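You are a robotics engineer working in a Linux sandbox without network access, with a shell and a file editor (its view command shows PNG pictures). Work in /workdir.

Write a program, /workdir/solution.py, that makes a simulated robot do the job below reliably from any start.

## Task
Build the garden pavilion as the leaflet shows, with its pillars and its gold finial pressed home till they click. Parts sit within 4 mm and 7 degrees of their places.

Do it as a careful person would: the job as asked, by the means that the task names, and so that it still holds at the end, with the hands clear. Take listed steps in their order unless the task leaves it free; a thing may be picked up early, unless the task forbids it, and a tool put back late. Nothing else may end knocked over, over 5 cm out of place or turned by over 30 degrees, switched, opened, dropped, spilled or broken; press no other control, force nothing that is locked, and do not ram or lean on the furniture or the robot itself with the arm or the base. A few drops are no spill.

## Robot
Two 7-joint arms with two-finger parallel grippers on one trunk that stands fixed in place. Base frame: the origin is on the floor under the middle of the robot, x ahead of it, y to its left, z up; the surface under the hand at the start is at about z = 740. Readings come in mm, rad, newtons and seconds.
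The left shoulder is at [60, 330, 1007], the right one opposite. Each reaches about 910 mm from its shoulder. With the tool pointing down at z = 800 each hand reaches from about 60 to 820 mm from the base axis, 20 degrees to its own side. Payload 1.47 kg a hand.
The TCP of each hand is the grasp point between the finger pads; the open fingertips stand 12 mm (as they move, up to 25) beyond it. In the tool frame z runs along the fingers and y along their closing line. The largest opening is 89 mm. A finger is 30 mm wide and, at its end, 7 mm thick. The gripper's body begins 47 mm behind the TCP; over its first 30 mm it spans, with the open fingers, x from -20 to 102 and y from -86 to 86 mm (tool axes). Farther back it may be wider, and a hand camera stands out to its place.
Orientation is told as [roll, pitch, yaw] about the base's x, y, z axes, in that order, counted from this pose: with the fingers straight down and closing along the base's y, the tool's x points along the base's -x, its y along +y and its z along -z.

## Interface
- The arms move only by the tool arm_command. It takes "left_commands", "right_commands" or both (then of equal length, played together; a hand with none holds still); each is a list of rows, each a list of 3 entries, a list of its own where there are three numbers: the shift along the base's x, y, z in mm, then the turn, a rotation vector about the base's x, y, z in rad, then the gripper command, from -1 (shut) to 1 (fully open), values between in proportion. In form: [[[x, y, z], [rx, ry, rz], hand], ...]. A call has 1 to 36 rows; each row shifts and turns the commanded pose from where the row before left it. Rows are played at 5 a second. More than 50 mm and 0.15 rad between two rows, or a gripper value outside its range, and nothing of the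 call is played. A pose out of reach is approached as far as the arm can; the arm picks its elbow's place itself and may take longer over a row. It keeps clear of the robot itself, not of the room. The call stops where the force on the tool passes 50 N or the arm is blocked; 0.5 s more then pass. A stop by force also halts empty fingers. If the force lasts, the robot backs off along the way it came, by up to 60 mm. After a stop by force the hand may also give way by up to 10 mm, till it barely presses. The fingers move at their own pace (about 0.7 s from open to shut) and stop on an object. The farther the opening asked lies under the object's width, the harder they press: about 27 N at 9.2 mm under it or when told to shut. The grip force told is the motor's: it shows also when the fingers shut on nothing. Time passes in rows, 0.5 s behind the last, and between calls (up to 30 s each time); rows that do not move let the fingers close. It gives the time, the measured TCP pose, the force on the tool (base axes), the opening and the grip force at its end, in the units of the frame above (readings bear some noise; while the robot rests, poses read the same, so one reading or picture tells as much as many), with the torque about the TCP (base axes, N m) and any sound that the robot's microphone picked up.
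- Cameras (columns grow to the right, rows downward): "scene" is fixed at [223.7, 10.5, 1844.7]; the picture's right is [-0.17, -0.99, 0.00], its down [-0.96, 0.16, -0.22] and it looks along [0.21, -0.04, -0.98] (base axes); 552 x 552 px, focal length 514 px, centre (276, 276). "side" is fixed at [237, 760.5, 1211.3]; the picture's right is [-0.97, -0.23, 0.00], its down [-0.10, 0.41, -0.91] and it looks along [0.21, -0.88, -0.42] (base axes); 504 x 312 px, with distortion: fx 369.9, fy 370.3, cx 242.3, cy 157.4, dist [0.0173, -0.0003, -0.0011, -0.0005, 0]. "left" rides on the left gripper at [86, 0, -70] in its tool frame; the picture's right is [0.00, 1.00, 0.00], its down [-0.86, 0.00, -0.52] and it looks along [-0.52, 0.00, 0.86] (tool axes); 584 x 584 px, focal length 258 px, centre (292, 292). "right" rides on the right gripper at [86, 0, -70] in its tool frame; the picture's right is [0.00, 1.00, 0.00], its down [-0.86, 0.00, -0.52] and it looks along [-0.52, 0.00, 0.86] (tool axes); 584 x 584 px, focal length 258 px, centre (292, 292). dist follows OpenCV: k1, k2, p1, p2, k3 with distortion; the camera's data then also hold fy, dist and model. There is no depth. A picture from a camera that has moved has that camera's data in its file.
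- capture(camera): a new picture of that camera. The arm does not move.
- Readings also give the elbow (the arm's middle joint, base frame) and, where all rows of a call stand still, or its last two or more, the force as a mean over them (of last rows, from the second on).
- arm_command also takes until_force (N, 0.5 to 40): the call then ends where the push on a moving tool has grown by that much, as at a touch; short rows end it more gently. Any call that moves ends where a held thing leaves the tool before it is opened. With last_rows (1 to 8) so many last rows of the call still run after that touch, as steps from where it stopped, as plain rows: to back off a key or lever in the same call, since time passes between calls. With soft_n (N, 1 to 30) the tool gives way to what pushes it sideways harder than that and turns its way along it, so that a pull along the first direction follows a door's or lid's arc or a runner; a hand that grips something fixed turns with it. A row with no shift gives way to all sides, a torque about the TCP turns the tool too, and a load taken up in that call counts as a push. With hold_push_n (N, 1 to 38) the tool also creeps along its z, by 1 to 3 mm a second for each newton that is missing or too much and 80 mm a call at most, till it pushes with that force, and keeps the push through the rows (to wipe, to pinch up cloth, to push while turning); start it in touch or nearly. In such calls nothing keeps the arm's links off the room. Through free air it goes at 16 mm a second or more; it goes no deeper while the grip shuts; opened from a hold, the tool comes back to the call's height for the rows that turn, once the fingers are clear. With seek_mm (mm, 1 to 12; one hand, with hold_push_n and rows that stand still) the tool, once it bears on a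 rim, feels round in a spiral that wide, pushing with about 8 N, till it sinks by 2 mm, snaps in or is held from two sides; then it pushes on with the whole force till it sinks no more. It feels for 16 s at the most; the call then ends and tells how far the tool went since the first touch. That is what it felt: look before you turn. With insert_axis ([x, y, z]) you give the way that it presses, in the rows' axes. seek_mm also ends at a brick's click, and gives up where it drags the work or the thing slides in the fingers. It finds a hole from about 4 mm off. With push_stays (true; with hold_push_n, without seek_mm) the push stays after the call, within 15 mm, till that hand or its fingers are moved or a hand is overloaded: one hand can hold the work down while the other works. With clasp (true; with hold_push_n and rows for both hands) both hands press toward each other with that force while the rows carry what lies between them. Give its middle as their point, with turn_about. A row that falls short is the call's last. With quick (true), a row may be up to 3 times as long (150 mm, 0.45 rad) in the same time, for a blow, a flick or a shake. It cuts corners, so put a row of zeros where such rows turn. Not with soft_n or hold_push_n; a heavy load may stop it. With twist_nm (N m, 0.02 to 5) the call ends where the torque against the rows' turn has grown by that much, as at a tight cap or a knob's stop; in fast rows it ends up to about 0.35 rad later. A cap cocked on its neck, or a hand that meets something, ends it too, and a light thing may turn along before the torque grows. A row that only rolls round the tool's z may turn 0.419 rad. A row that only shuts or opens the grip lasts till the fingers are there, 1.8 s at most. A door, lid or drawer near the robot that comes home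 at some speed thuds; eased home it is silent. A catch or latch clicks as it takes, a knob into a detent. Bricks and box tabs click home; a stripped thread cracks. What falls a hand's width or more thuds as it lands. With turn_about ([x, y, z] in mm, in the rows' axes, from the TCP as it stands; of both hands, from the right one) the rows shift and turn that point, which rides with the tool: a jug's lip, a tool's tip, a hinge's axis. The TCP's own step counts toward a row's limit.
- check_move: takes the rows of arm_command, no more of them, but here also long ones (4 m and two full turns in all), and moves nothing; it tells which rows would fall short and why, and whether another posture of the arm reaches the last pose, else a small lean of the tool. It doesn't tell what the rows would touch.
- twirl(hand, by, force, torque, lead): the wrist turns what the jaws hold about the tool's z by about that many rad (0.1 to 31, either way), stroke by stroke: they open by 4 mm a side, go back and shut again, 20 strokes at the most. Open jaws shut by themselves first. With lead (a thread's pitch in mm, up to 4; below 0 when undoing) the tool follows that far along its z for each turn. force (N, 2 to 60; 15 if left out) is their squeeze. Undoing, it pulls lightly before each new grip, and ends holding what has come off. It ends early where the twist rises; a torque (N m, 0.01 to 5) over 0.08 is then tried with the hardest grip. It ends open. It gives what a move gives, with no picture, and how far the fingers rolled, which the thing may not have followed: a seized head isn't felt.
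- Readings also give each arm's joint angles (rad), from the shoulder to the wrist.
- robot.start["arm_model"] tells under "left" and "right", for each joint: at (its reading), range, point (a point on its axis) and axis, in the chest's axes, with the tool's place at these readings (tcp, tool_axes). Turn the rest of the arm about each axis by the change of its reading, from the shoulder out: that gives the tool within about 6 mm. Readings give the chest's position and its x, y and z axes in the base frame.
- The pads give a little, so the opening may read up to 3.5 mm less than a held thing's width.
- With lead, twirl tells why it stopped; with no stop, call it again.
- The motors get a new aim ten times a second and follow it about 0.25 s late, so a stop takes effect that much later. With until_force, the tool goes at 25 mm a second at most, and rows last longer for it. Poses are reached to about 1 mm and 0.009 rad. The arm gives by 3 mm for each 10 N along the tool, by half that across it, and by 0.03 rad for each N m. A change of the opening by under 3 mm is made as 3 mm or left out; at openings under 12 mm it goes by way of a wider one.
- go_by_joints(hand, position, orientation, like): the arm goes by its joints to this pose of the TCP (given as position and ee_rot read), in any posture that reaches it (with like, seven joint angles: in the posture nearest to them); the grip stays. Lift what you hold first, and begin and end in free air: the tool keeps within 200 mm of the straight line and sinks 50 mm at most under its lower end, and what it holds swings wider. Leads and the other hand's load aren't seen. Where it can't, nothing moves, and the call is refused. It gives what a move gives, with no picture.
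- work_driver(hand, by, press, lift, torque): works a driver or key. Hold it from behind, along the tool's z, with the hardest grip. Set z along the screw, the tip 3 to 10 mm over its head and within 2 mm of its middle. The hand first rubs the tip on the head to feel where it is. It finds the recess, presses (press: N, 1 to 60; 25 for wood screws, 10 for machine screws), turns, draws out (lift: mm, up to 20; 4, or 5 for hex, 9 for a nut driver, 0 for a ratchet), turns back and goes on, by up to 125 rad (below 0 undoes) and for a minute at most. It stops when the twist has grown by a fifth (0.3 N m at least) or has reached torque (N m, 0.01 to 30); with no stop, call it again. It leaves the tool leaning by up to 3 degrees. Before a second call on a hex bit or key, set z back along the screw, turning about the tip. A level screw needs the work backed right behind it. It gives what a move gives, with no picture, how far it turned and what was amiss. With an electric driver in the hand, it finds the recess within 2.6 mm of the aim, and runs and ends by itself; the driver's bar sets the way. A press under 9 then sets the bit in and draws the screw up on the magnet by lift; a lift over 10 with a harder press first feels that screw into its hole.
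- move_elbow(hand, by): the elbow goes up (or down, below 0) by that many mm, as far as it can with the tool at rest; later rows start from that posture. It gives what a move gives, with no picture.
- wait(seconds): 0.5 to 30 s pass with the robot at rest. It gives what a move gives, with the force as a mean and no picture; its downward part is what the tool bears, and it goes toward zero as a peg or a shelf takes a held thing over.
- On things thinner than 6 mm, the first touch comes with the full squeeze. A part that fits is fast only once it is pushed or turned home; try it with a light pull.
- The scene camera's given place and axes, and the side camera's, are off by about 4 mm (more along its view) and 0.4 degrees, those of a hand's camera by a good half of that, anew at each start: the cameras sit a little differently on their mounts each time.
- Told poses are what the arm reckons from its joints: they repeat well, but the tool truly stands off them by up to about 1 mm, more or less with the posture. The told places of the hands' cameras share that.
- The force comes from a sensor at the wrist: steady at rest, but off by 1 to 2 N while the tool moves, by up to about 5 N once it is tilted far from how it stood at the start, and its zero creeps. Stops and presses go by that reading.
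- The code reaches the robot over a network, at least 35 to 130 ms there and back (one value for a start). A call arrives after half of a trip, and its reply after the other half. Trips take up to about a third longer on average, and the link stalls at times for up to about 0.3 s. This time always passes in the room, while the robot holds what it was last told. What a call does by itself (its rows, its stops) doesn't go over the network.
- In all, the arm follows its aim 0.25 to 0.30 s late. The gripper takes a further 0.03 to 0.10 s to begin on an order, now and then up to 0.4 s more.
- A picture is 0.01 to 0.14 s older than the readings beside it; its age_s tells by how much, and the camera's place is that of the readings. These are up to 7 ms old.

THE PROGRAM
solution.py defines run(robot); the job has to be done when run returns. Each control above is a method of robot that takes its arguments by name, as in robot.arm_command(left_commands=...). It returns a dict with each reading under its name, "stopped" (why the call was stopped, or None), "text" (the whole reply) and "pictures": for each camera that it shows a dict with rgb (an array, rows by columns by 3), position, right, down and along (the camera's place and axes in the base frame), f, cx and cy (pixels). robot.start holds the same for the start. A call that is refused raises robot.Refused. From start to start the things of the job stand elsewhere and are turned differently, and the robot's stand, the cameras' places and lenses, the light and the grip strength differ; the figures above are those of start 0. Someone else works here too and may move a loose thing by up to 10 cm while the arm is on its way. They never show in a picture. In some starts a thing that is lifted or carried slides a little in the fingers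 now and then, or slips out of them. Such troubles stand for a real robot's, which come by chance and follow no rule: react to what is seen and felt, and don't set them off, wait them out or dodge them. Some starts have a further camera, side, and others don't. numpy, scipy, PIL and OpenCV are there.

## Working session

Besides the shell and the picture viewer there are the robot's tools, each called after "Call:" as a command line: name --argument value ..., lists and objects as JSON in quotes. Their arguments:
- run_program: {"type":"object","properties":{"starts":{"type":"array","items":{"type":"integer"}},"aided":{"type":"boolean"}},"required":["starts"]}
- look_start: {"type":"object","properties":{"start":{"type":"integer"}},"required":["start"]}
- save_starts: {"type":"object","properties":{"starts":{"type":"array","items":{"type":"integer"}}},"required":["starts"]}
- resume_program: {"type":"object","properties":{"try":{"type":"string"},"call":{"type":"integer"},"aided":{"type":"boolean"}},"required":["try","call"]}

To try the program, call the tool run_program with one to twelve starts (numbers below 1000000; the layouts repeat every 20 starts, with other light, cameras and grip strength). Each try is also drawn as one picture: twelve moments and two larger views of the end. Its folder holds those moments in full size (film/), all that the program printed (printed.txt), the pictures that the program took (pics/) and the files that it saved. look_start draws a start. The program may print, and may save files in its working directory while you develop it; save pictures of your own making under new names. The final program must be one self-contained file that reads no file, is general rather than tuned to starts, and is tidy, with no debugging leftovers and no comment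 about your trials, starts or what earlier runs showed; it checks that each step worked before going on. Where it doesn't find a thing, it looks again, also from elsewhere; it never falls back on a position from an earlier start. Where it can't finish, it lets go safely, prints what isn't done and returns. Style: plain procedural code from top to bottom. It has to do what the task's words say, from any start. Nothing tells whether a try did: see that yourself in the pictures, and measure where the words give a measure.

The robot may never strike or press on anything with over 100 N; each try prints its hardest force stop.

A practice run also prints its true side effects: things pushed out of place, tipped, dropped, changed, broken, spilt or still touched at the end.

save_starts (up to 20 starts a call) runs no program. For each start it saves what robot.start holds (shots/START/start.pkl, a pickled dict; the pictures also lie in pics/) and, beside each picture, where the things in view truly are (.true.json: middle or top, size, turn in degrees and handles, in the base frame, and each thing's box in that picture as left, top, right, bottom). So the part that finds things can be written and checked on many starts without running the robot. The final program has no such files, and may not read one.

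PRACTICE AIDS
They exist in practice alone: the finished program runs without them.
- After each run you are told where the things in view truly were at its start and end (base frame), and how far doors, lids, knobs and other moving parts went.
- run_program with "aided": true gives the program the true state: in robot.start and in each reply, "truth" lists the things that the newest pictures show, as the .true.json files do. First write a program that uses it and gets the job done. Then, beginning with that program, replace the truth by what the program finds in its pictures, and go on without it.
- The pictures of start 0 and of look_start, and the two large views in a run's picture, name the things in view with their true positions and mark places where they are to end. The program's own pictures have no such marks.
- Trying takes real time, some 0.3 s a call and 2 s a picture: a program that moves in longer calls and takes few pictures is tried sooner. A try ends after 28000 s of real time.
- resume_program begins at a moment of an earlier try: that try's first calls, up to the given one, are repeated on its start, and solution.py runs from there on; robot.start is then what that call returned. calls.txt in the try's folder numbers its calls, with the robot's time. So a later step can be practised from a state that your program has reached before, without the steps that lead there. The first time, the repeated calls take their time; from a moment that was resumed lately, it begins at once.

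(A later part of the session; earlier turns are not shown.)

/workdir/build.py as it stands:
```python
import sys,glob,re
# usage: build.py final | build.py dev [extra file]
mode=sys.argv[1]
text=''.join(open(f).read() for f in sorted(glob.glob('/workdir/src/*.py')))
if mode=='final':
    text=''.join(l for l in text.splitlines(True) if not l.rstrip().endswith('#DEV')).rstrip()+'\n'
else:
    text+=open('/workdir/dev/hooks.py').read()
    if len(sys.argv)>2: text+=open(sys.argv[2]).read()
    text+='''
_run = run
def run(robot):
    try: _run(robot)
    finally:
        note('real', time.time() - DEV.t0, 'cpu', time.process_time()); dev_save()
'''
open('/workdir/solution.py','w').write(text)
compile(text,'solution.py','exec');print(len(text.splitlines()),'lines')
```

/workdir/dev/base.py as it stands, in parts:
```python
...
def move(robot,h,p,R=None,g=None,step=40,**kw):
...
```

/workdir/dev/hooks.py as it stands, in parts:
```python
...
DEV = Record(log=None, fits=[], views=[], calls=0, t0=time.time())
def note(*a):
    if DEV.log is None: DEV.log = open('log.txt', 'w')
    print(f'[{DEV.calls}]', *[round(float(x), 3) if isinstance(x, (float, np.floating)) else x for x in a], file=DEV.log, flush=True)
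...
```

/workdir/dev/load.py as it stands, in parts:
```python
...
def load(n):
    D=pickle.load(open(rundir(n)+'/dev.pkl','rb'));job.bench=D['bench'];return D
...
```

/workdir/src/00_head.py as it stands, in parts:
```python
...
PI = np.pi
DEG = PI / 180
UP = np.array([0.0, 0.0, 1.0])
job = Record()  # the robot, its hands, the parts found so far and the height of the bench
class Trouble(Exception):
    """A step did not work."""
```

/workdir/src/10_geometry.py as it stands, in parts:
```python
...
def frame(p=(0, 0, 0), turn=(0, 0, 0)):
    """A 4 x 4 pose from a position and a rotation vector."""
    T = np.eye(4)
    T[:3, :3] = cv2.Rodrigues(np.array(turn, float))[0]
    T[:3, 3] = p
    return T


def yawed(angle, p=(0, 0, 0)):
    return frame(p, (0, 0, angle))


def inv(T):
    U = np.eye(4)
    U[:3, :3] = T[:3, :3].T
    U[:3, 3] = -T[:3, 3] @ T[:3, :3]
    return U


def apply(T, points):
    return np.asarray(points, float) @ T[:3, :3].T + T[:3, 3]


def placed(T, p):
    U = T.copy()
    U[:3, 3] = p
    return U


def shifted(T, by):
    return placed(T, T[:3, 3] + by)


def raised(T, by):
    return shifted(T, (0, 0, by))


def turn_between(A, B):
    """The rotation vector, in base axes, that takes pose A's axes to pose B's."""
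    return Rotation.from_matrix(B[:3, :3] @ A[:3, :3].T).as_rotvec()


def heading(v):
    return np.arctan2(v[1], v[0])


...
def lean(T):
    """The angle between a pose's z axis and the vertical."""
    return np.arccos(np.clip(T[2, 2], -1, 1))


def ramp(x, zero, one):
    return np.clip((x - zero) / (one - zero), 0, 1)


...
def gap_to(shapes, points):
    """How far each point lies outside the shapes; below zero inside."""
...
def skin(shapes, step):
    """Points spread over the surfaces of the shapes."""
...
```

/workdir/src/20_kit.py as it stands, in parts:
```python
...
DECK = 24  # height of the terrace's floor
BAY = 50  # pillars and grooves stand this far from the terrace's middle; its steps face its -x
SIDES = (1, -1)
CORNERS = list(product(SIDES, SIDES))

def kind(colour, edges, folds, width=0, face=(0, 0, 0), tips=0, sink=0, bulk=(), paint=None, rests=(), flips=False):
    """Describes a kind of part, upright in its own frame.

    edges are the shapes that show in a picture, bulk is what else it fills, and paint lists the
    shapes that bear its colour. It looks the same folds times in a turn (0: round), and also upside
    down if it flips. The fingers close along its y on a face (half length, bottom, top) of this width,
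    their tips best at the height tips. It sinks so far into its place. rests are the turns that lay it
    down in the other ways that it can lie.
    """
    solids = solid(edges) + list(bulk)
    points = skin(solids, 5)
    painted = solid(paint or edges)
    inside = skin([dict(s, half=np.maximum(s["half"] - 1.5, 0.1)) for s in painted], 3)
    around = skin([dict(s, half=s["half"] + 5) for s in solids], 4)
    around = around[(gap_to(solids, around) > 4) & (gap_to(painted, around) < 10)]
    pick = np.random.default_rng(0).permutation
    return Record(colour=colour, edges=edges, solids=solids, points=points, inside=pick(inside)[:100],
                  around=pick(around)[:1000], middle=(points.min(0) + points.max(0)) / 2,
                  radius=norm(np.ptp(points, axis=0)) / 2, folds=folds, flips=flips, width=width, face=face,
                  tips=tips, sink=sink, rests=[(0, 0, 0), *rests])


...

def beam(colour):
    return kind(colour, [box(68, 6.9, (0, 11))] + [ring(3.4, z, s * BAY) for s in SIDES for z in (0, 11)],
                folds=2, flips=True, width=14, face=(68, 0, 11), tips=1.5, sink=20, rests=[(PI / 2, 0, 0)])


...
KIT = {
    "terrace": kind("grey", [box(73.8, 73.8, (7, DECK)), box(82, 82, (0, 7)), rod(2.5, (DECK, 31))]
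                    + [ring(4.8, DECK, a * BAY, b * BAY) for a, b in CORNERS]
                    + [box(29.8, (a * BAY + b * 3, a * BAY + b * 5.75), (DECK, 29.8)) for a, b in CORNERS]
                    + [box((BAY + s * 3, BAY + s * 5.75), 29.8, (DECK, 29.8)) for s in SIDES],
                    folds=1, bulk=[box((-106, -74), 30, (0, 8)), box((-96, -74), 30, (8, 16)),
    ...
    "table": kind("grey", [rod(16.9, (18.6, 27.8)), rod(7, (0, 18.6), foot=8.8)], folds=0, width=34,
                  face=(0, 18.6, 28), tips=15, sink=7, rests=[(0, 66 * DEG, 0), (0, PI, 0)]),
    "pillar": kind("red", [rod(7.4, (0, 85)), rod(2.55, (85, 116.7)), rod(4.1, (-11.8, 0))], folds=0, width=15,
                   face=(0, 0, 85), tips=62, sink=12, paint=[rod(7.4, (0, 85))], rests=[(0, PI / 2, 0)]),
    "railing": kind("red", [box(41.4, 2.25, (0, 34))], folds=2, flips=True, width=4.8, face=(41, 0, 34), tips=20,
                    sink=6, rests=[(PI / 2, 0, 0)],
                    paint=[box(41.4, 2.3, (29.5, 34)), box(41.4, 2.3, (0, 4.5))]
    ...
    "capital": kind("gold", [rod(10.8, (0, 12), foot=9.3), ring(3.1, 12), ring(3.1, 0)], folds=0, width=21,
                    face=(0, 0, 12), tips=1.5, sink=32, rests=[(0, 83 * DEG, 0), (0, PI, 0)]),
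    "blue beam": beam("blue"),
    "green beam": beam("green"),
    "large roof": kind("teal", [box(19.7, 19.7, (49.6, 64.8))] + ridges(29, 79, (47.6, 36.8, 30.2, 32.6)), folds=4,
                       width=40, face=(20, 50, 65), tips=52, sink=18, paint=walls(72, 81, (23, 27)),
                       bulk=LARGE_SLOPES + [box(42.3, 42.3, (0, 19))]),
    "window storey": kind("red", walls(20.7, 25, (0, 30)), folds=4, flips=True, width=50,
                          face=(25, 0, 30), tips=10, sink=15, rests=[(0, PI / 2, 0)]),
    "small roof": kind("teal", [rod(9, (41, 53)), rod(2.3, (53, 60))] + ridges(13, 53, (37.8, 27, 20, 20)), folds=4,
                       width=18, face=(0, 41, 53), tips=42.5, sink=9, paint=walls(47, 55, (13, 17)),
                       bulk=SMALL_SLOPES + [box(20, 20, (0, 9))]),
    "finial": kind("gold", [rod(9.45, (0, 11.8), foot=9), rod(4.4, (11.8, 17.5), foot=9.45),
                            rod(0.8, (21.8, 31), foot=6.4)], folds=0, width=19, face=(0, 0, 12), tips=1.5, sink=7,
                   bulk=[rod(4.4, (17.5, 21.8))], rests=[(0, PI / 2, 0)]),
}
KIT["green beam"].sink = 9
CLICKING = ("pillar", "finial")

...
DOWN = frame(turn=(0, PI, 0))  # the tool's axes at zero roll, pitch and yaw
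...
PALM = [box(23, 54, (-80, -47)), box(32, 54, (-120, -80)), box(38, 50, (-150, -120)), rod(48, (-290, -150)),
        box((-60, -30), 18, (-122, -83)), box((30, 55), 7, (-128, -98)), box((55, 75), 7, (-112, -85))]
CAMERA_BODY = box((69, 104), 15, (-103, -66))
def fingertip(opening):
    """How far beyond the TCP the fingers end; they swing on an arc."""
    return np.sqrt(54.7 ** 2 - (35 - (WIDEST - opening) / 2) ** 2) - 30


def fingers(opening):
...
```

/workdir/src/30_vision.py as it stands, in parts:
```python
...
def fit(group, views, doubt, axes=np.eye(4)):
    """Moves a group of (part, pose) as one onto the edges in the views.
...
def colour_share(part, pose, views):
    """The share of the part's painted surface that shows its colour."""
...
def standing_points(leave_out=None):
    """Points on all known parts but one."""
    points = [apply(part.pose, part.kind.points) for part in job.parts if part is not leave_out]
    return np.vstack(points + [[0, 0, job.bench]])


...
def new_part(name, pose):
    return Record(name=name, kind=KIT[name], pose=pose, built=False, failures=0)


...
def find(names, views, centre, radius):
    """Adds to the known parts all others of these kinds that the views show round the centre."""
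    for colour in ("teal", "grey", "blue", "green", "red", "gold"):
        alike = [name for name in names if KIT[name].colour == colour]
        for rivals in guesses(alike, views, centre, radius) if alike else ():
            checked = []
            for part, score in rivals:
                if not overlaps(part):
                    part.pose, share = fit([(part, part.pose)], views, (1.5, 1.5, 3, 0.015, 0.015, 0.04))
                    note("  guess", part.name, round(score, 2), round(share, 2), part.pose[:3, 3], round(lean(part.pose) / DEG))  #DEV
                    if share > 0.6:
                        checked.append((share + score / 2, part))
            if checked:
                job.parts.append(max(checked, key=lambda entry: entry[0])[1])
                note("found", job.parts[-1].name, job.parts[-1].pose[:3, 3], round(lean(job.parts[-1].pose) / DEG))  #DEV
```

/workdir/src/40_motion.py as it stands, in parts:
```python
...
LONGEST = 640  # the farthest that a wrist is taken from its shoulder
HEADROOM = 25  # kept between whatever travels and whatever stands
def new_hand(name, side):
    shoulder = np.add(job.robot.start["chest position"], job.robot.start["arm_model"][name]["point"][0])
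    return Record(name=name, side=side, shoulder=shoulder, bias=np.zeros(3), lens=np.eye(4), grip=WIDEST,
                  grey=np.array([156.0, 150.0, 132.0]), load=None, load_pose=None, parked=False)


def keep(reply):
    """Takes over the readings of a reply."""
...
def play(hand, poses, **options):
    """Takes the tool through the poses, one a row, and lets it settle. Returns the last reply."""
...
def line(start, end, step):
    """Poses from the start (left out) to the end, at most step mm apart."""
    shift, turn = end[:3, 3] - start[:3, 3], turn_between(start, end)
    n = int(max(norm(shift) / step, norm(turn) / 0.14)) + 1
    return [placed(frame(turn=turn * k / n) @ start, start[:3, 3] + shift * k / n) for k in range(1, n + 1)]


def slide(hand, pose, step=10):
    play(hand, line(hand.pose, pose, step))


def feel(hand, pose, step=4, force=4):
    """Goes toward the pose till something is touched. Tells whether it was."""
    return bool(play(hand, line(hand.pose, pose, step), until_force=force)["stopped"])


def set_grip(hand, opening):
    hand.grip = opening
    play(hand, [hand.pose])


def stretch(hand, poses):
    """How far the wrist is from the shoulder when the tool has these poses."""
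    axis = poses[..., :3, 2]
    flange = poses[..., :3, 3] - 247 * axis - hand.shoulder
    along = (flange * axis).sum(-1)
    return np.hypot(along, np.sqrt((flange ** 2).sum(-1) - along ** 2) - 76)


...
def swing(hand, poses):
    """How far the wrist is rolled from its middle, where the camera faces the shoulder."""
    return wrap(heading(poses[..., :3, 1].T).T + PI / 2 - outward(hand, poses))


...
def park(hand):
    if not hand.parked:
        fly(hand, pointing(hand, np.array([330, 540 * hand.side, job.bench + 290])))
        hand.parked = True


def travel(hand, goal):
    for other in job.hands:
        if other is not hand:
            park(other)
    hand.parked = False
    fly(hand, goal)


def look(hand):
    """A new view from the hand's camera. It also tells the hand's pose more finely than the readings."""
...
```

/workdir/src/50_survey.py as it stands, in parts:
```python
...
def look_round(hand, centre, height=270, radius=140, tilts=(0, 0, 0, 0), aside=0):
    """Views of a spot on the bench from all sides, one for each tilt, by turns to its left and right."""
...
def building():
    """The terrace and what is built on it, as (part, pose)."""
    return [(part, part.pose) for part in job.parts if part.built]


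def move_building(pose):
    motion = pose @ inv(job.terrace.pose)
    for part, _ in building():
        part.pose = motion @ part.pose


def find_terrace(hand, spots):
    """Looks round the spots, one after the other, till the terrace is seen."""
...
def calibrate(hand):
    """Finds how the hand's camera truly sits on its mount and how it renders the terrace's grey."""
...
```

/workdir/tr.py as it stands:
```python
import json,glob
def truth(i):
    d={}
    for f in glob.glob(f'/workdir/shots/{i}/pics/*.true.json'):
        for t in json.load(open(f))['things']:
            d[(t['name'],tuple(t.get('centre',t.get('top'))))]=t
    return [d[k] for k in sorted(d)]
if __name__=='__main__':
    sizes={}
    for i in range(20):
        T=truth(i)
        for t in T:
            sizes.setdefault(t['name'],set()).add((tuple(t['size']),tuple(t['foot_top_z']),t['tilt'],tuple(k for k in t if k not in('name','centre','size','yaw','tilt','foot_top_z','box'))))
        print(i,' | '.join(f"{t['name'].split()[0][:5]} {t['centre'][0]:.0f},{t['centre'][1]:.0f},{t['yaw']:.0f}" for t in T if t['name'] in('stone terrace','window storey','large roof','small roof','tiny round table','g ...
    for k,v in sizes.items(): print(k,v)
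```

View /workdir/pics/f8.12.png

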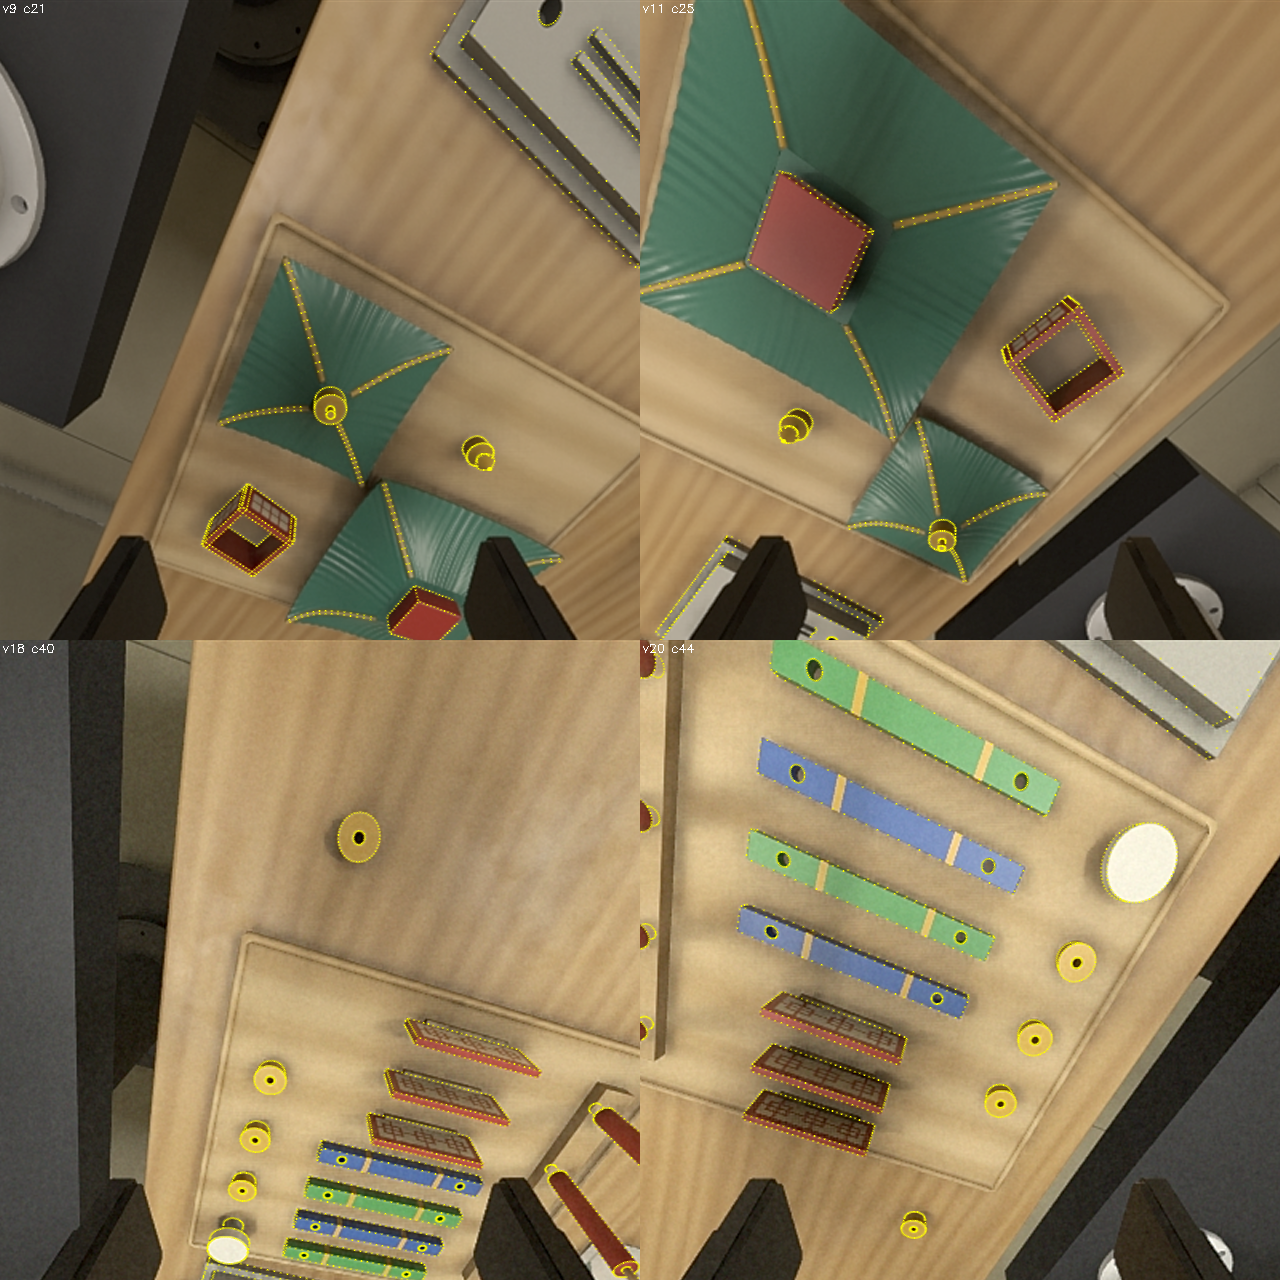

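```bash
cd /workdir && python3 - <<'EOF'
p='/workdir/src/20_kit.py';s=open(p).read()
s=s.replace("width=0, face=(0, 0, 0), tips=0, sink=0,","width=0, grip=(0, 0, 0), gates=(0,),")
s=s.replace('''The fingers close along its y on a face (half length, bottom, top) of this width,
    their tips best at the height tips. It sinks so far into its place. rests are the turns that lay it
    down in the other ways that it can lie.''','''The fingers close along its y on this width; grip tells at what height, how far
    their tips reach beyond that, and how far they may move along its x. gates are the heights above
    its place at which it has to thread in. rests are the turns that lay it down in other ways.''')
s=s.replace("width=width, face=face,\n                  tips=tips, sink=sink,","width=width, grip=grip,\n                  gates=gates,")
s=s.replace("def beam(colour):","def beam(colour, gate):")
s=s.replace("face=(68, 0, 11), tips=1.5, sink=20,","grip=(7, 4.7, 8), gates=[gate],")
s=s.replace('beam("blue")','beam("blue", 20)').replace('beam("green")','beam("green", 9)').replace('KIT["green beam"].sink = 9\n','')
s=s.replace("face=(0, 18.6, 28), tips=15, sink=7","grip=(23.5, 9, 0), gates=[7]")
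s=s.replace("face=(0, 0, 85), tips=62, sink=12","grip=(75, 13, 0), gates=[12]")
s=s.replace("face=(41, 0, 34), tips=20,\n                    sink=6","grip=(29, 9, 8),\n                    gates=[85, 6]")
s=s.replace("face=(0, 0, 12), tips=1.5, sink=32","grip=(10, 7.5, 0), gates=[32]")
s=s.replace("face=(20, 50, 65), tips=52, sink=18","grip=(59, 7, 0), gates=[18]")
s=s.replace("face=(25, 0, 30), tips=10, sink=15","grip=(22, 12, 0), gates=[15]")
s=s.replace("face=(0, 41, 53), tips=42.5, sink=9","grip=(49, 6.5, 0), gates=[9]")
s=s.replace("face=(0, 0, 12), tips=1.5, sink=7","grip=(9, 6.5, 0), gates=[7]")
open(p,'w').write(s)
p='/workdir/src/10_geometry.py';s=open(p).read()
s=s.replace('''def ramp(''','''def levelled(T, about=(0, 0, 0)):
    """The pose set upright about one of its points."""
    return yawed(heading(T[:3, 0]), apply(T, about)) @ frame(np.negative(about))


def ramp(''')
open(p,'w').write(s)
p='/workdir/src/30_vision.py';s=open(p).read()
s=s.replace("built=False, failures=0)","built=False, failures=0, share=1.0)")
s=s.replace('''part.pose, share = fit([(part, part.pose)], views, (1.5, 1.5, 3, 0.015, 0.015, 0.04))
                    note("  guess", part.name, round(score, 2), round(share, 2), part.pose[:3, 3], round(lean(part.pose) / DEG))  #DEV
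                    if share > 0.6:
                        checked.append((share + score / 2, part))''','''part.pose, part.share = fit([(part, part.pose)], views, (1.5, 1.5, 3, 0.015, 0.015, 0.04))
                    if part.share > 0.6:
                        checked.append((part.share + score / 2, part))''')
s=s.replace('note("found", job.parts[-1].name, job.parts[-1].pose[:3, 3],','note("found", job.parts[-1].name, job.parts[-1].share, job.parts[-1].pose[:3, 3],')
open(p,'w').write(s)
p='/workdir/src/50_survey.py';s=open(p).read()
s+='''def survey(hand, spot, names):
    """Looks round a spot for parts of these kinds, and keeps the best seen ones, as many as the kit has."""
    find(names, look_round(hand, spot), spot, 280)
    for name in names:
        alike = sorted((part for part in job.parts if part.name == name), key=lambda part: -part.built - part.share)
        for part in alike[sum(place.name == name for place in job.places):]:
            forget(part)


def forget(part):
    job.parts = [other for other in job.parts if other is not part]


'''
open(p,'w').write(s)
EOF
cat > src/60_plan.py <<'EOF'
# ---------------------------------------------------------------- planning

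PLAY = 10  # the fingers open this much wider than a part


def leaflet():
    """The places of the parts, in the terrace's frame and in the leaflet's order, each with what bears it."""
    def place(name, x, y, z, yaw=0, on=()):
        return Record(name=name, pose=yawed(yaw, (x, y, z)), on=list(on), part=None)

    table = place("table", 0, 0, DECK)
    pillars = {(a, b): place("pillar", a * BAY, b * BAY, DECK) for a, b in CORNERS}
    railings = [place("railing", BAY, 0, DECK, PI / 2)] + [place("railing", 0, b * BAY, DECK) for b in SIDES]
    capitals = [place("capital", a * BAY, b * BAY, 109, on=[pillars[a, b]]) for a, b in CORNERS]
    blue = [place("blue beam", 0, b * BAY, 121, on=[pillars[a, b] for a in SIDES]) for b in SIDES]
    green = [place("green beam", a * BAY, 0, 132, PI / 2, [pillars[a, b] for b in SIDES]) for a in SIDES]
    large = place("large roof", 0, 0, 126, on=blue + green)
    storey = place("window storey", 0, 0, 175.8, on=[large])
    small = place("small roof", 0, 0, 197.3, on=[storey])
    finial = place("finial", 0, 0, 250.3, on=[small])
    return [table, *pillars.values(), *railings, *capitals, *blue, *green, large, storey, small, finial]


def goal_of(place):
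    """Where a place truly is, given where the parts that bear it stand."""
    if not place.on:
        return job.terrace.pose @ place.pose
    mouth = KIT[place.name].gates[-1] * UP
    poses = [under.part.pose @ inv(under.pose) @ place.pose for under in place.on]
    goal = job.terrace.pose @ place.pose
    if KIT[place.on[0].name].folds:
        goal = goal @ yawed(np.mean([turn_between(goal, pose)[2] for pose in poses]))
    return placed(goal, np.mean([apply(pose, mouth) for pose in poses], axis=0)) @ frame(-mouth)


def likenesses(kind):
    """The turns that leave a part looking the same."""
    turns = [yawed(a) for a in np.linspace(0, 2 * PI, kind.folds or 24, endpoint=False)]
    flip = frame(kind.middle, (PI, 0, 0)) @ frame(-kind.middle)
    return np.array(turns + [flip @ turn for turn in turns if kind.flips])


def holds(kind):
    """Yields the ways to hold a part, as the tool's pose in the part's frame and a cost."""
    height, depth, span = kind.grip
    tilts = np.array([0, 8, 15, 22, 30, 38, 45, 52, -15, -38, -45, -52]) * DEG
    for tilt, along, aside, shy in product(tilts, {0, span, -span}, (0, 4, 8), (0, 0.2, 0.4)):
        pad = np.array([-np.sign(tilt) * aside, 0, fingertip(kind.width) - depth * (1 - shy)])
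        if tilt or not aside:
            yield frame((along, 0, height)) @ DOWN @ frame(turn=(0, tilt, 0)) @ frame(-pad), \
                abs(along) / 8 + aside / 8 + 5 * shy


def strain(hand, poses, rise):
    """How awkward these poses of the tool are for an arm that also has to rise from them."""
    far = stretch(hand, poses + frame(rise * UP) - np.eye(4))
    roll = np.abs(swing(hand, poses))
    slant = np.arccos(np.clip(-poses[:, 2, 2], -1, 1))
    cost = 4 * ramp(far, 580, LONGEST) ** 2 + 3 * ramp(roll, 0, 140 * DEG) ** 4 + 0.1 * roll
    cost += slant / (10 * DEG) * np.where(poses[:, 2, 0] < -0.1, 3, 1)
    possible = (far < LONGEST) & (roll < 140 * DEG) & (slant < 55 * DEG) & (np.abs(poses[:, 2, 1]) < 0.3)
    return np.where(possible, cost, np.inf)


def crowding(pose, opening, obstacles, floor):
    """A cost for how near the hand comes to the obstacles; endless where it would touch them or the floor."""
    jaws, body = fingers(opening), PALM + [CAMERA_BODY]
    if apply(pose, skin(jaws, 99))[:, 2].min() < floor + 2 or apply(pose, skin(body, 99))[:, 2].min() < job.bench + 20:
        return np.inf
    local = apply(inv(pose), obstacles)
    near = (local[:, 2] < 40) & (np.abs(local[:, :2]).max(1) < 120)
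    gap = gap_to(jaws + body, local[near]).min(initial=99)
    return 4 * ramp(gap, 10, 2) ** 2 if gap > 1.5 else np.inf


def standing_pose(part):
    """The part's pose as the fingers will hold it: a slight lean is taken out."""
    return levelled(part.pose, part.kind.grip[0] * UP) if lean(part.pose) < 10 * DEG else part.pose


def plan(part, start, goal):
    """The best way to take a part from the start to the goal: its cost, the hand, and its hold at either end."""
    kind, obstacles, turns = part.kind, standing_points(part), likenesses(part.kind)
    ends = []
    for pose in (start, goal):
        points = apply(pose, kind.points)
        beside = obstacles[gap_to(kind.solids, apply(inv(pose), obstacles * (1, 1, 0) + points[:, 2].mean() * UP)) < 12]
        rise = max(beside[:, 2].max(initial=0) - points[:, 2].min(), 10) + HEADROOM
        ends.append((pose, rise, min(points[:, 2].min(), job.bench + 6)))
    options = []
    for (hold, cost), hand in product(holds(kind), job.hands):
        strains = [strain(hand, pose @ turns @ hold, rise) for pose, rise, _ in ends]
        strains[0] += part.failures * job.random.uniform(0, 3, len(turns))
        options.append((cost + strains[0].min() + strains[1].min(), cost, hand, hold, strains))
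    best = Record(cost=np.inf)
    for bound, cost, hand, hold, strains in sorted(options, key=lambda option: option[0]):
        if bound >= best.cost:
            break
        chosen = []
        for (pose, _, floor), costs in zip(ends, strains):
            checked = set()
            while (k := costs.argmin()) not in checked and cost + costs[k] < best.cost:
                costs[k] += crowding(pose @ turns[k] @ hold, kind.width + PLAY, obstacles, floor)
                checked.add(k)
            cost += costs[k]
            chosen.append(turns[k] @ hold)
        if cost < best.cost:
            best = Record(cost=cost, hand=hand, take=chosen[0], put=chosen[1])
    return best


EOF
cat > dev/t_plan.py <<'EOF'
from dev.load import *
from tr import truth
NAME={'tiny round table':'table','gold capital':'capital','lattice railing':'railing','stone terrace':'terrace'}
def layout(i):
    job.robot=Record(start=pickle.load(open(f'/workdir/shots/{i}/start.pkl','rb')))
    job.hands=new_hand('left',1),new_hand('right',-1);job.places=leaflet();job.bench=740.
    T={}
    for t in truth(i): T.setdefault(NAME.get(t['name'],t['name']),[]).append(t)
    t=T['terrace'][0];P=yawed((t['yaw']+90)*DEG,t['centre'][:2]+[740])@frame((12,0,0))
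    job.terrace=new_part('terrace',P);job.terrace.built=True;job.parts=[job.terrace]
    t=T['table'][0];B=yawed((t['yaw']+90)*DEG,t['centre'][:2]+[746])
    add=lambda n,x,y,z=0:job.parts.append(new_part(n,B@frame((x,y,z))))
    add('table',0,0)
    for k in range(3): add('capital',0,54+52*k);add('railing',118,143+38*k,0)
    for k in range(4): add(('green beam','blue beam')[k%2],118,-9+38*k);add('pillar',237,15+60*k,12.4)
    c=max(T['capital'],key=lambda t:t['centre'][1]) if 'capital' in T else None
    if c and c['foot_top_z'][0]<743: job.parts.append(new_part('capital',frame(c['centre'][:2]+[740])))
    else: add('capital',0,210)
    for n in('large roof','small roof','window storey'): t=T[n][0];job.parts.append(new_part(n,yawed(t['yaw']*DEG,t['centre'][:2]+[746])))
    t=T['small roof'][0];job.parts.append(new_part('finial',yawed((t['yaw']+90)*DEG,t['centre'][:2]+[746])@frame((144,23,0))))
if __name__=='__main__':
  for i in map(int,sys.argv[1:]):
    layout(i);out=[];t0=time.time()
    while todo:=[p for p in job.places if not p.part]:
        todo=[p for p in todo if p.name==todo[0].name]
        o=[(plan(q,q.pose,goal_of(p)),q,p) for p in todo for q in job.parts if q.name==p.name and not q.built]
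        hard=max(todo,key=lambda p:min(e[0].cost for e in o if e[2] is p))
        b,q,p=min([e for e in o if e[2] is hard],key=lambda e:e[0].cost)
        out.append(f"{p.name[:2]}:{b.cost:.1f}"+(b.hand.name[0]+(f"{np.arcsin(b.put[2,0])/DEG:.0f}" if abs(b.put[2,0])>.01 else '') if b.cost<99 else ''))
        q.pose=goal_of(p);q.built=True;p.part=q
    print(i,round(time.time()-t0),' '.join(out))
EOF
export OMP_NUM_THREADS=1 OPENBLAS_NUM_THREADS=1; python3 dev/t_plan.py 0 1 2 3 4 5 6 7 8 9 >/tmp/o1 & python3 dev/t_plan.py 10 11 12 13 14 15 16 17 18 19 >/tmp/o2; wait; cat /tmp/o1 /tmp/o2
```

```text
0 6 ta:0.0r pi:0.4r pi:1.8r8 pi:2.5l8 pi:0.0l ra:0.5r ra:1.1r ra:4.0r ca:0.1r ca:0.1r ca:0.1r ca:5.7r15 bl:0.7r bl:0.7r gr:0.4r gr:0.4r la:0.1r wi:0.1r sm:0.0r fi:0.9r
1 6 ta:0.0l pi:1.7l8 pi:0.0l pi:0.0l pi:0.0l ra:0.3l ra:0.2l ra:0.1l ca:0.1r ca:0.1r ca:0.1l ca:0.1l bl:0.7l bl:0.6l gr:0.2r gr:0.2l la:0.1r wi:0.1r sm:0.1r fi:0.9r
2 7 ta:0.0r pi:4.3l15 pi:2.0l8 pi:1.8l8 pi:2.3l8 ra:6.8l8 ra:0.9l ra:0.3l ca:1.4r ca:1.7r ca:1.3l ca:0.1l bl:5.6r bl:1.2l gr:2.4r gr:0.2l la:0.1r wi:0.1r sm:0.2r fi:1.2r
3 6 ta:0.0r pi:0.0l pi:0.0l pi:0.0l pi:0.0l ra:0.2l ra:0.1l ra:0.1l ca:0.1r ca:0.1l ca:0.1l ca:0.1l bl:0.7l bl:0.6l gr:0.2l gr:0.2l la:0.1r wi:0.2r sm:0.1r fi:0.9r
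4 6 ta:0.0l pi:0.2l pi:0.0l pi:0.1l pi:0.0l ra:0.3l ra:0.1l ra:0.1l ca:0.1r ca:0.1l ca:0.1l ca:0.1l bl:0.6l bl:0.6l gr:0.3r gr:0.2l la:0.1r wi:0.2r sm:0.1r fi:0.9r
5 6 ta:0.0r pi:0.7r pi:2.1r8 pi:1.7l8 pi:0.0l ra:0.4r ra:1.3r ra:0.9l ca:0.1r ca:0.1r ca:0.1r ca:7.4l22 bl:0.7r bl:0.7r gr:0.4r gr:0.4r la:0.1r wi:0.1r sm:0.1r fi:0.9r
6 6 ta:0.0l pi:0.0l pi:0.0l pi:0.1l pi:0.0l ra:0.1l ra:0.1l ra:0.1l ca:0.1l ca:0.1r ca:0.3l ca:0.1l bl:0.7l bl:0.7l gr:0.1l gr:0.1l la:0.1r wi:0.1r sm:0.1r fi:0.9r
7 6 ta:0.0l pi:0.0l pi:0.0l pi:0.0l pi:0.0l ra:0.1l ra:0.1l ra:0.1l ca:0.1r ca:0.1r ca:0.1l ca:0.1l bl:0.6l bl:0.6l gr:0.2l gr:0.2l la:0.1r wi:0.1r sm:0.1r fi:0.9r
8 6 ta:0.0l pi:0.0l pi:0.0l pi:0.0l pi:0.0l ra:0.2l ra:0.2l ra:0.1l ca:0.1r ca:0.1r ca:0.1l ca:0.1l bl:0.7r bl:0.8l gr:0.1l gr:0.1l la:0.1r wi:0.1r sm:0.1r fi:0.9r
9 6 ta:0.0l pi:0.1r pi:0.0l pi:0.0l pi:0.0l ra:0.1l ra:0.1l ra:0.1l ca:0.1r ca:0.1r ca:0.1l ca:0.1l bl:0.7l bl:0.7l gr:0.2l gr:0.2l la:0.1r wi:0.1r sm:0.1r fi:0.9r
10 6 ta:0.0r pi:0.0r pi:0.0l pi:0.0l pi:0.0l ra:0.2r ra:0.1l ra:0.1l ca:0.1r ca:0.1r ca:0.1l ca:0.1l bl:0.7l bl:0.7l gr:0.2r gr:0.2r la:0.1r wi:0.1r sm:0.1r fi:0.9r
11 6 ta:0.0l pi:0.0l pi:0.0l pi:0.1l pi:0.0l ra:0.2l ra:0.1l ra:0.1l ca:0.1l ca:0.1l ca:0.1r ca:0.1l bl:0.7l bl:0.7l gr:0.1l gr:0.1l la:0.1r wi:0.1r sm:0.1r fi:0.9r
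12 6 ta:0.0r pi:0.0l pi:0.0l pi:0.0l pi:0.0l ra:0.2l ra:0.2l ra:0.1l ca:0.1r ca:0.1l ca:0.1l ca:0.1r bl:0.7r bl:0.7l gr:0.2l gr:0.2l la:0.1r wi:0.1r sm:0.1r fi:0.9r
13 6 ta:0.0l pi:0.0r pi:0.0r pi:0.0l pi:0.0l ra:0.2r ra:0.2r ra:0.1l ca:0.1l ca:0.1r ca:0.1r ca:1.5l bl:0.7r bl:0.7r gr:0.1l gr:0.1l la:0.1r wi:0.1r sm:0.0r fi:0.9r
14 6 ta:0.0r pi:0.0l pi:0.0l pi:0.1l pi:0.0l ra:0.2l ra:0.1l ra:0.1l ca:0.1l ca:0.1r ca:0.1l ca:0.1l bl:0.6l bl:0.6l gr:0.2l gr:0.1l la:0.1r wi:0.1r sm:0.2l fi:1.0l
15 7 ta:0.0l pi:3.2l15 pi:1.1l pi:0.0l pi:0.0l ra:7.5l8 ra:3.4l ra:0.2l ca:0.1r ca:0.1r ca:0.7r ca:5.2l15 bl:0.7r bl:3.3r gr:0.6r gr:0.1l la:0.0r wi:0.0r sm:0.0r fi:0.9r
16 6 ta:0.0l pi:0.0r pi:0.0l pi:0.0l pi:0.0l ra:0.3l ra:0.2r ra:1.2l ca:0.1l ca:0.1r ca:0.1r ca:2.8l8 bl:0.7r bl:0.7r gr:0.2l gr:0.1l la:0.0r wi:0.1r sm:0.0r fi:0.9r
17 6 ta:0.0l pi:0.0l pi:0.0l pi:0.1l pi:0.0l ra:0.2l ra:0.2l ra:0.1l ca:0.1r ca:0.1l ca:0.1l ca:0.1l bl:0.8l bl:0.7r gr:0.1l gr:0.1l la:0.1r wi:0.2r sm:0.1r fi:0.9r
18 6 ta:0.0r pi:0.1r pi:1.7r8 pi:1.1l pi:0.0l ra:0.3r ra:0.6r ra:2.8r ca:0.1r ca:0.1l ca:0.1r ca:0.1r bl:0.7r bl:0.7r gr:0.3r gr:0.3r la:0.1r wi:0.1r sm:0.1r fi:0.9r
19 6 ta:0.0r pi:0.0l pi:0.0l pi:0.0l pi:0.0l ra:0.2l ra:0.1l ra:0.1l ca:0.1l ca:0.1r ca:0.1r ca:0.1l bl:0.7l bl:0.7l gr:0.2l gr:0.2r la:0.1r wi:0.2r sm:0.1r fi:0.9r
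```

```bash
cd /workdir && python3 - <<'EOF'
p='/workdir/src/60_plan.py';s=open(p).read()
s=s.replace('''        options.append((cost + strains[0].min()''','''        cost += 0.6 * hand.parked
        options.append((cost + strains[0].min()''')
open(p,'w').write(s)
EOF
cat > src/70_handle.py <<'EOF'
# ---------------------------------------------------------------- taking and putting


def overhead(pose):
    """The pose with the same axes from which the camera looks straight at where the fingers would be."""
    return pose @ frame((-78, 0, -60))


def pick_up(hand, part, hold):
    """Measures the part afresh, grips it and lifts it clear."""
    kind, views = part.kind, []
    hand.grip = kind.width + PLAY
    for vantage, doubt in ((overhead, (2, 2, 0.7, 0.01, 0.01, 0.02)), (np.copy, (0.5, 0.5, 1, 0.01, 0.01, 0.01))):
        travel(hand, vantage(standing_pose(part) @ hold))
        views.append(look(hand))
        pose, _ = fit([(part, part.pose)], views, doubt)
        share, colour = seen_at(part, pose, views[-1]), colour_share(part, pose, views[-1:])
        note("pick look", part.name, share, colour, pose[:3, 3], pose[:3, 3] - part.pose[:3, 3], lean(pose) / DEG)  #DEV
        if share < 0.55:
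            forget(part)
            raise Trouble(f"the {part.name} is no longer where it was")
        part.pose = pose
    grasp = standing_pose(part) @ hold
    if feel(hand, raised(grasp, hand.pose[2, 3] - grasp[2, 3] - 12)) or feel(hand, grasp):
        if hand.pose[2, 3] > grasp[2, 3] + 1.5:
            raise Trouble(f"the fingers met something on their way to the {part.name}")
    set_grip(hand, 0)
    if abs(hand.opening - kind.width) > 2.5:
        raise Trouble(f"the fingers did not get hold of the {part.name}")
    held = inv(hand.pose) @ standing_pose(part)
    hand.load, hand.load_pose, hand.gripped_pose = part, held, held
    slide(hand, raised(hand.pose, 16), 4)


def seen_at(part, pose, view):
    """The share of a part's edges that the view shows at this pose."""
    return fit([(part, pose)], [view], (0.1, 0.1, 0.1, 1e-3, 1e-3, 1e-3))[1]


def measure_load(hand, view):
    """Finds how the load sits in the fingers, also if it has slid."""
    group = [(hand.load, view.tool @ hand.gripped_pose)]
    pose, share = fit(group, [view], (0.3, 1, 0.3, 0.012, 0.012, 0.02), view.tool)
    slid, slid_share = fit(group, [view], (2.5, 0.7, 2.5, 0.01, 0.06, 0.01), view.tool)
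    d = lambda T: np.r_[apply(inv(view.tool) @ T, hand.load.kind.middle) - apply(hand.gripped_pose, hand.load.kind.middle), turn_between(hand.gripped_pose, inv(view.tool) @ T) / DEG]  #DEV
    note("  load", share, d(pose), "wide", slid_share, d(slid))  #DEV
    if slid_share > share + 0.12:
        pose, share = slid, slid_share
        hand.gripped_pose = inv(view.tool) @ pose
    hand.load_pose = view.load_pose = inv(view.tool) @ pose
    return share


def sight(hand, place, views):
    """Adds a view, and measures the load, the building and the parts that bear the place."""
    view = look(hand)
    if hand.load:
        measure_load(hand, view)
    doubt = (0.5, 0.5, 0.5, 0.002, 0.002, 0.003) if views else (2, 2, 1, 0.002, 0.002, 0.008)
    pose, share = fit(building(), [view], doubt)
    note("  building", share, pose[:3, 3] - job.terrace.pose[:3, 3], turn_between(job.terrace.pose, pose) * 1000)  #DEV
    if share < 0.45:
        raise Trouble("the pavilion is not where it was")
    motion = pose @ inv(job.terrace.pose)
    move_building(pose)
    for earlier in views:
        earlier.camera, earlier.tool = motion @ earlier.camera, motion @ earlier.tool
    views[1:] = [view]
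    for under in place.on:
        part = under.part
        before = part.pose  #DEV
        part.pose, share = fit([(part, part.pose)], views, (0.3, 0.3, 0.05, 0.002, 0.002, 0.004))
        note("  under", part.name, share, part.pose[:3, 3] - before[:3, 3], (inv(job.terrace.pose) @ part.pose)[:3, 3], lean(part.pose) / DEG)  #DEV


def offset(hand, place):
    """How high the load is above its place, and how far its base is off sideways at the most."""
    load, goal = hand.pose @ hand.load_pose, goal_of(place)
    arm = min(hand.load.kind.radius, BAY) if hand.load.kind.folds else 0
    return load[2, 3] - goal[2, 3], np.hypot(norm(load[:2, 3] - goal[:2, 3]), arm * turn_between(load, goal)[2])


def aim(hand, place, height):
    """The tool's pose that has the load so high above its place."""
    return raised(goal_of(place), height) @ inv(hand.load_pose)


def line_up(hand, place, gate, views):
    """Brings the load just above a gate. The arm only takes small corrections along with a longer step."""
    for _ in range(6):
        sight(hand, place, views)
        height, miss = offset(hand, place)
        note(" line up", height - gate, miss)  #DEV
        if miss < 0.3 and height < gate + 14:
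            break
        if height < gate + 6:
            slide(hand, aim(hand, place, gate + 15))
            height = gate + 15
        feel(hand, aim(hand, place, min(gate + 12, height - 3.5)), 2 if height < gate + 20 else 4)


def lower(hand, place, views):
    """Threads the load into its place; where it catches, lifts it and tries again a little aside."""
    gates = hand.load.kind.gates
    nudges = [(0, 0), (0, 0)] + [(r * np.cos(a), r * np.sin(a)) for r in (0.8, 1.6) for a in np.array([0, 2, 1, 3]) * PI / 2]
    for gate, stop in zip(gates, [next_gate + 12 for next_gate in gates[1:]] + [-4]):
        for nudge in nudges:
            line_up(hand, place, gate, views)
            start = shifted(hand.pose, yawed(heading(hand.pose[:3, 0]))[:3, :3] @ (*nudge, -1))
            end = raised(start, stop + 1 - offset(hand, place)[0])
            touched = play(hand, [start] + line(start, end, 1.3), until_force=3)["stopped"]
            height = offset(hand, place)[0]
            note(" lowered", gate, nudge, bool(touched), height, offset(hand, place)[1])  #DEV
            if not touched or height < 3.5:
                break
            sight(hand, place, views)  #DEV
            slide(hand, raised(hand.pose, max(gate - height, 0) + 8), 4)
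        else:
            raise Trouble(f"the {place.name} does not go into its place")


def press_home(hand):
    """Presses the load straight down till it clicks."""
    reply = play(hand, [hand.pose] * 12, hold_push_n=28, insert_axis=[0, 0, -1])
    note(reply["text"])  #DEV
    return "click" in reply["text"]


def let_go(hand):
    part = hand.load
    part.pose, hand.load = hand.pose @ hand.load_pose, None
    set_grip(hand, part.kind.width + PLAY)


def put_in(hand, place):
    part, views = hand.load, []
    hover = part.kind.gates[0] + HEADROOM
    travel(hand, overhead(aim(hand, place, hover)))
    sight(hand, place, views)
    travel(hand, aim(hand, place, hover))
    lower(hand, place, views)
    if part.name in CLICKING and not press_home(hand):
        note("NO CLICK")  #DEV
    let_go(hand)
    slide(hand, raised(hand.pose, hover + 15))
    sight(hand, place, views)
    goal = goal_of(place)
    part.pose, share = fit([(part, goal)], views[-1:], (0.7, 0.7, 0.7, 0.006, 0.006, 0.012))
    note("PLACED", part.name, share, (inv(job.terrace.pose) @ part.pose)[:3, 3], part.pose[:3, 3] - goal[:3, 3], turn_between(goal, part.pose) / DEG)  #DEV
    part.built, place.part = True, part


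EOF
cat > src/80_main.py <<'EOF'
# ---------------------------------------------------------------- the job


def next_move():
    """Of the places of the leaflet's next step the one hardest to fill, the best part for it, and the plan."""
    empty = [place for place in job.places if not place.part]
    name = empty[0].name
    loose = [part for part in job.parts if part.name == name and not part.built]
    moves = [min(((place, part, plan(part, standing_pose(part), goal_of(place))) for part in loose),
                 key=lambda move: move[2].cost) for place in empty if place.name == name]
    return max(moves, key=lambda move: move[2].cost)


def run(robot):
    job.robot, job.bench, job.random, job.places = robot, 740.0, np.random.default_rng(0), leaflet()
    job.hands = left, right = new_hand("left", 1), new_hand("right", -1)
    keep(robot.start)
    middle = np.array([480, -60, job.bench])
    job.terrace = new_part("terrace", frame(middle))
    job.terrace.built, job.parts = True, [job.terrace]
    find_terrace(right, [middle])
    for hand in (right, left):
        calibrate(hand)
        survey(hand, job.terrace.pose[:3, 3] + (-30, 295 * hand.side, 0), [name for name in KIT if name != "terrace"])
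    while not job.places[-1].part:
        place, part, way = next_move()
        note("=====", place.name, way.hand.name, way.cost, np.arcsin(way.put[2, 0]) / DEG)  #DEV
        part.pose = part.pose @ way.take @ inv(way.put)
        pick_up(way.hand, part, way.put)
        put_in(way.hand, place)
    for hand in job.hands:
        park(hand)
EOF
python3 build.py dev
```

```text
1190 lines
```

Call:
run_program --starts '[6]'

```text
start 6: the program crashed; ended at 272 s after 169 calls; force stops 0; side effects: pavilion pillar is still touched; picture: runs/009_start6/film.png
truly, at the start (base frame, mm): stone terrace middle [497.0, -25.0, 755.0], turned -81.0 degrees; tiny round table middle [397.0, 150.0, 760.0], turned -90.0 degrees; gold capital middle [364.0, 422.0, 746.0], turned 2.0 degrees; gold capital middle [397.0, 308.0, 752.0], turned -90.0 degrees; gold capital middle [397.0, 256.0, 752.0], turned -90.0 degrees; gold capital middle [397.0, 204.0, 752.0], turned -90.0 degrees; lattice railing middle [515.0, 369.0, 763.0], turned 0.0 degrees; lattice railing middle [515.0, 331.0, 763.0], turned 0.0 degrees; lattice railing middle [515.0, 293.0, 763.0], turned 0.0 degrees; blue beam middle [515.0, 255.0, 751.0], turned 0.0 degrees; blue beam middle [515.0, 179.0, 751.0], turned 0.0 degrees; green beam middle [515.0, 217.0, 751.0], turned 0.0 degrees; green beam middle [515.0, 141.0, 751.0], turned 0.0 degrees; large roof middle [554.0, -356.0, 778.0], turned -87.0 degrees; window storey middle [422.0, -352.0, 761.0], turned 23.0 degrees; small roof middle [406.0, -243.0, 776.0], turned -87.0 degrees
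truly, at the end (base frame, mm): stone terrace middle [498.0, -25.0, 755.0], turned -81.0 degrees; tiny round table middle [510.0, -23.0, 778.0], turned -92.0 degrees; gold capital middle [364.0, 422.0, 746.0], turned 2.0 degrees; gold capital middle [397.0, 308.0, 752.0], turned -90.0 degrees; gold capital middle [397.0, 256.0, 752.0], turned -90.0 degrees; gold capital middle [397.0, 204.0, 752.0], turned -90.0 degrees; lattice railing middle [515.0, 369.0, 763.0], turned 0.0 degrees; lattice railing middle [515.0, 331.0, 763.0], turned 0.0 degrees; lattice railing middle [515.0, 293.0, 763.0], turned 0.0 degrees; blue beam middle [515.0, 255.0, 751.0], turned 0.0 degrees; blue beam middle [515.0, 179.0, 751.0], turned 0.0 degrees; green beam middle [515.0, 217.0, 751.0], turned 0.0 degrees; green beam middle [515.0, 141.0, 751.0], turned 0.0 degrees; large roof middle [554.0, -356.0, 778.0], turned -87.0 degrees; window storey middle [422.0, -352.0, 761.0], turned 23.0 degrees; small roof middle [406.0, -243.0, 776.0], turned -87.0 degrees
Traceback (most recent call last):
  File "solution.py", line 1188, in run
    try: _run(robot)
         ~~~~^^^^^^^
  File "solution.py", line 1164, in run
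    put_in(way.hand, place)
    ~~~~~~^^^^^^^^^^^^^^^^^
  File "solution.py", line 1123, in put_in
    lower(hand, place, views)
    ~~~~~^^^^^^^^^^^^^^^^^^^^
  File "solution.py", line 1090, in lower
    line_up(hand, place, gate, views)
    ~~~~~~~^^^^^^^^^^^^^^^^^^^^^^^^^^
  File "solution.py", line 1073, in line_up
    sight(hand, place, views)
    ~~~~~^^^^^^^^^^^^^^^^^^^^
  File "solution.py", line 1045, in sight
    raise Trouble("the pavilion is not where it was")
<run_path>.Trouble: the pavilion is not where it was
```

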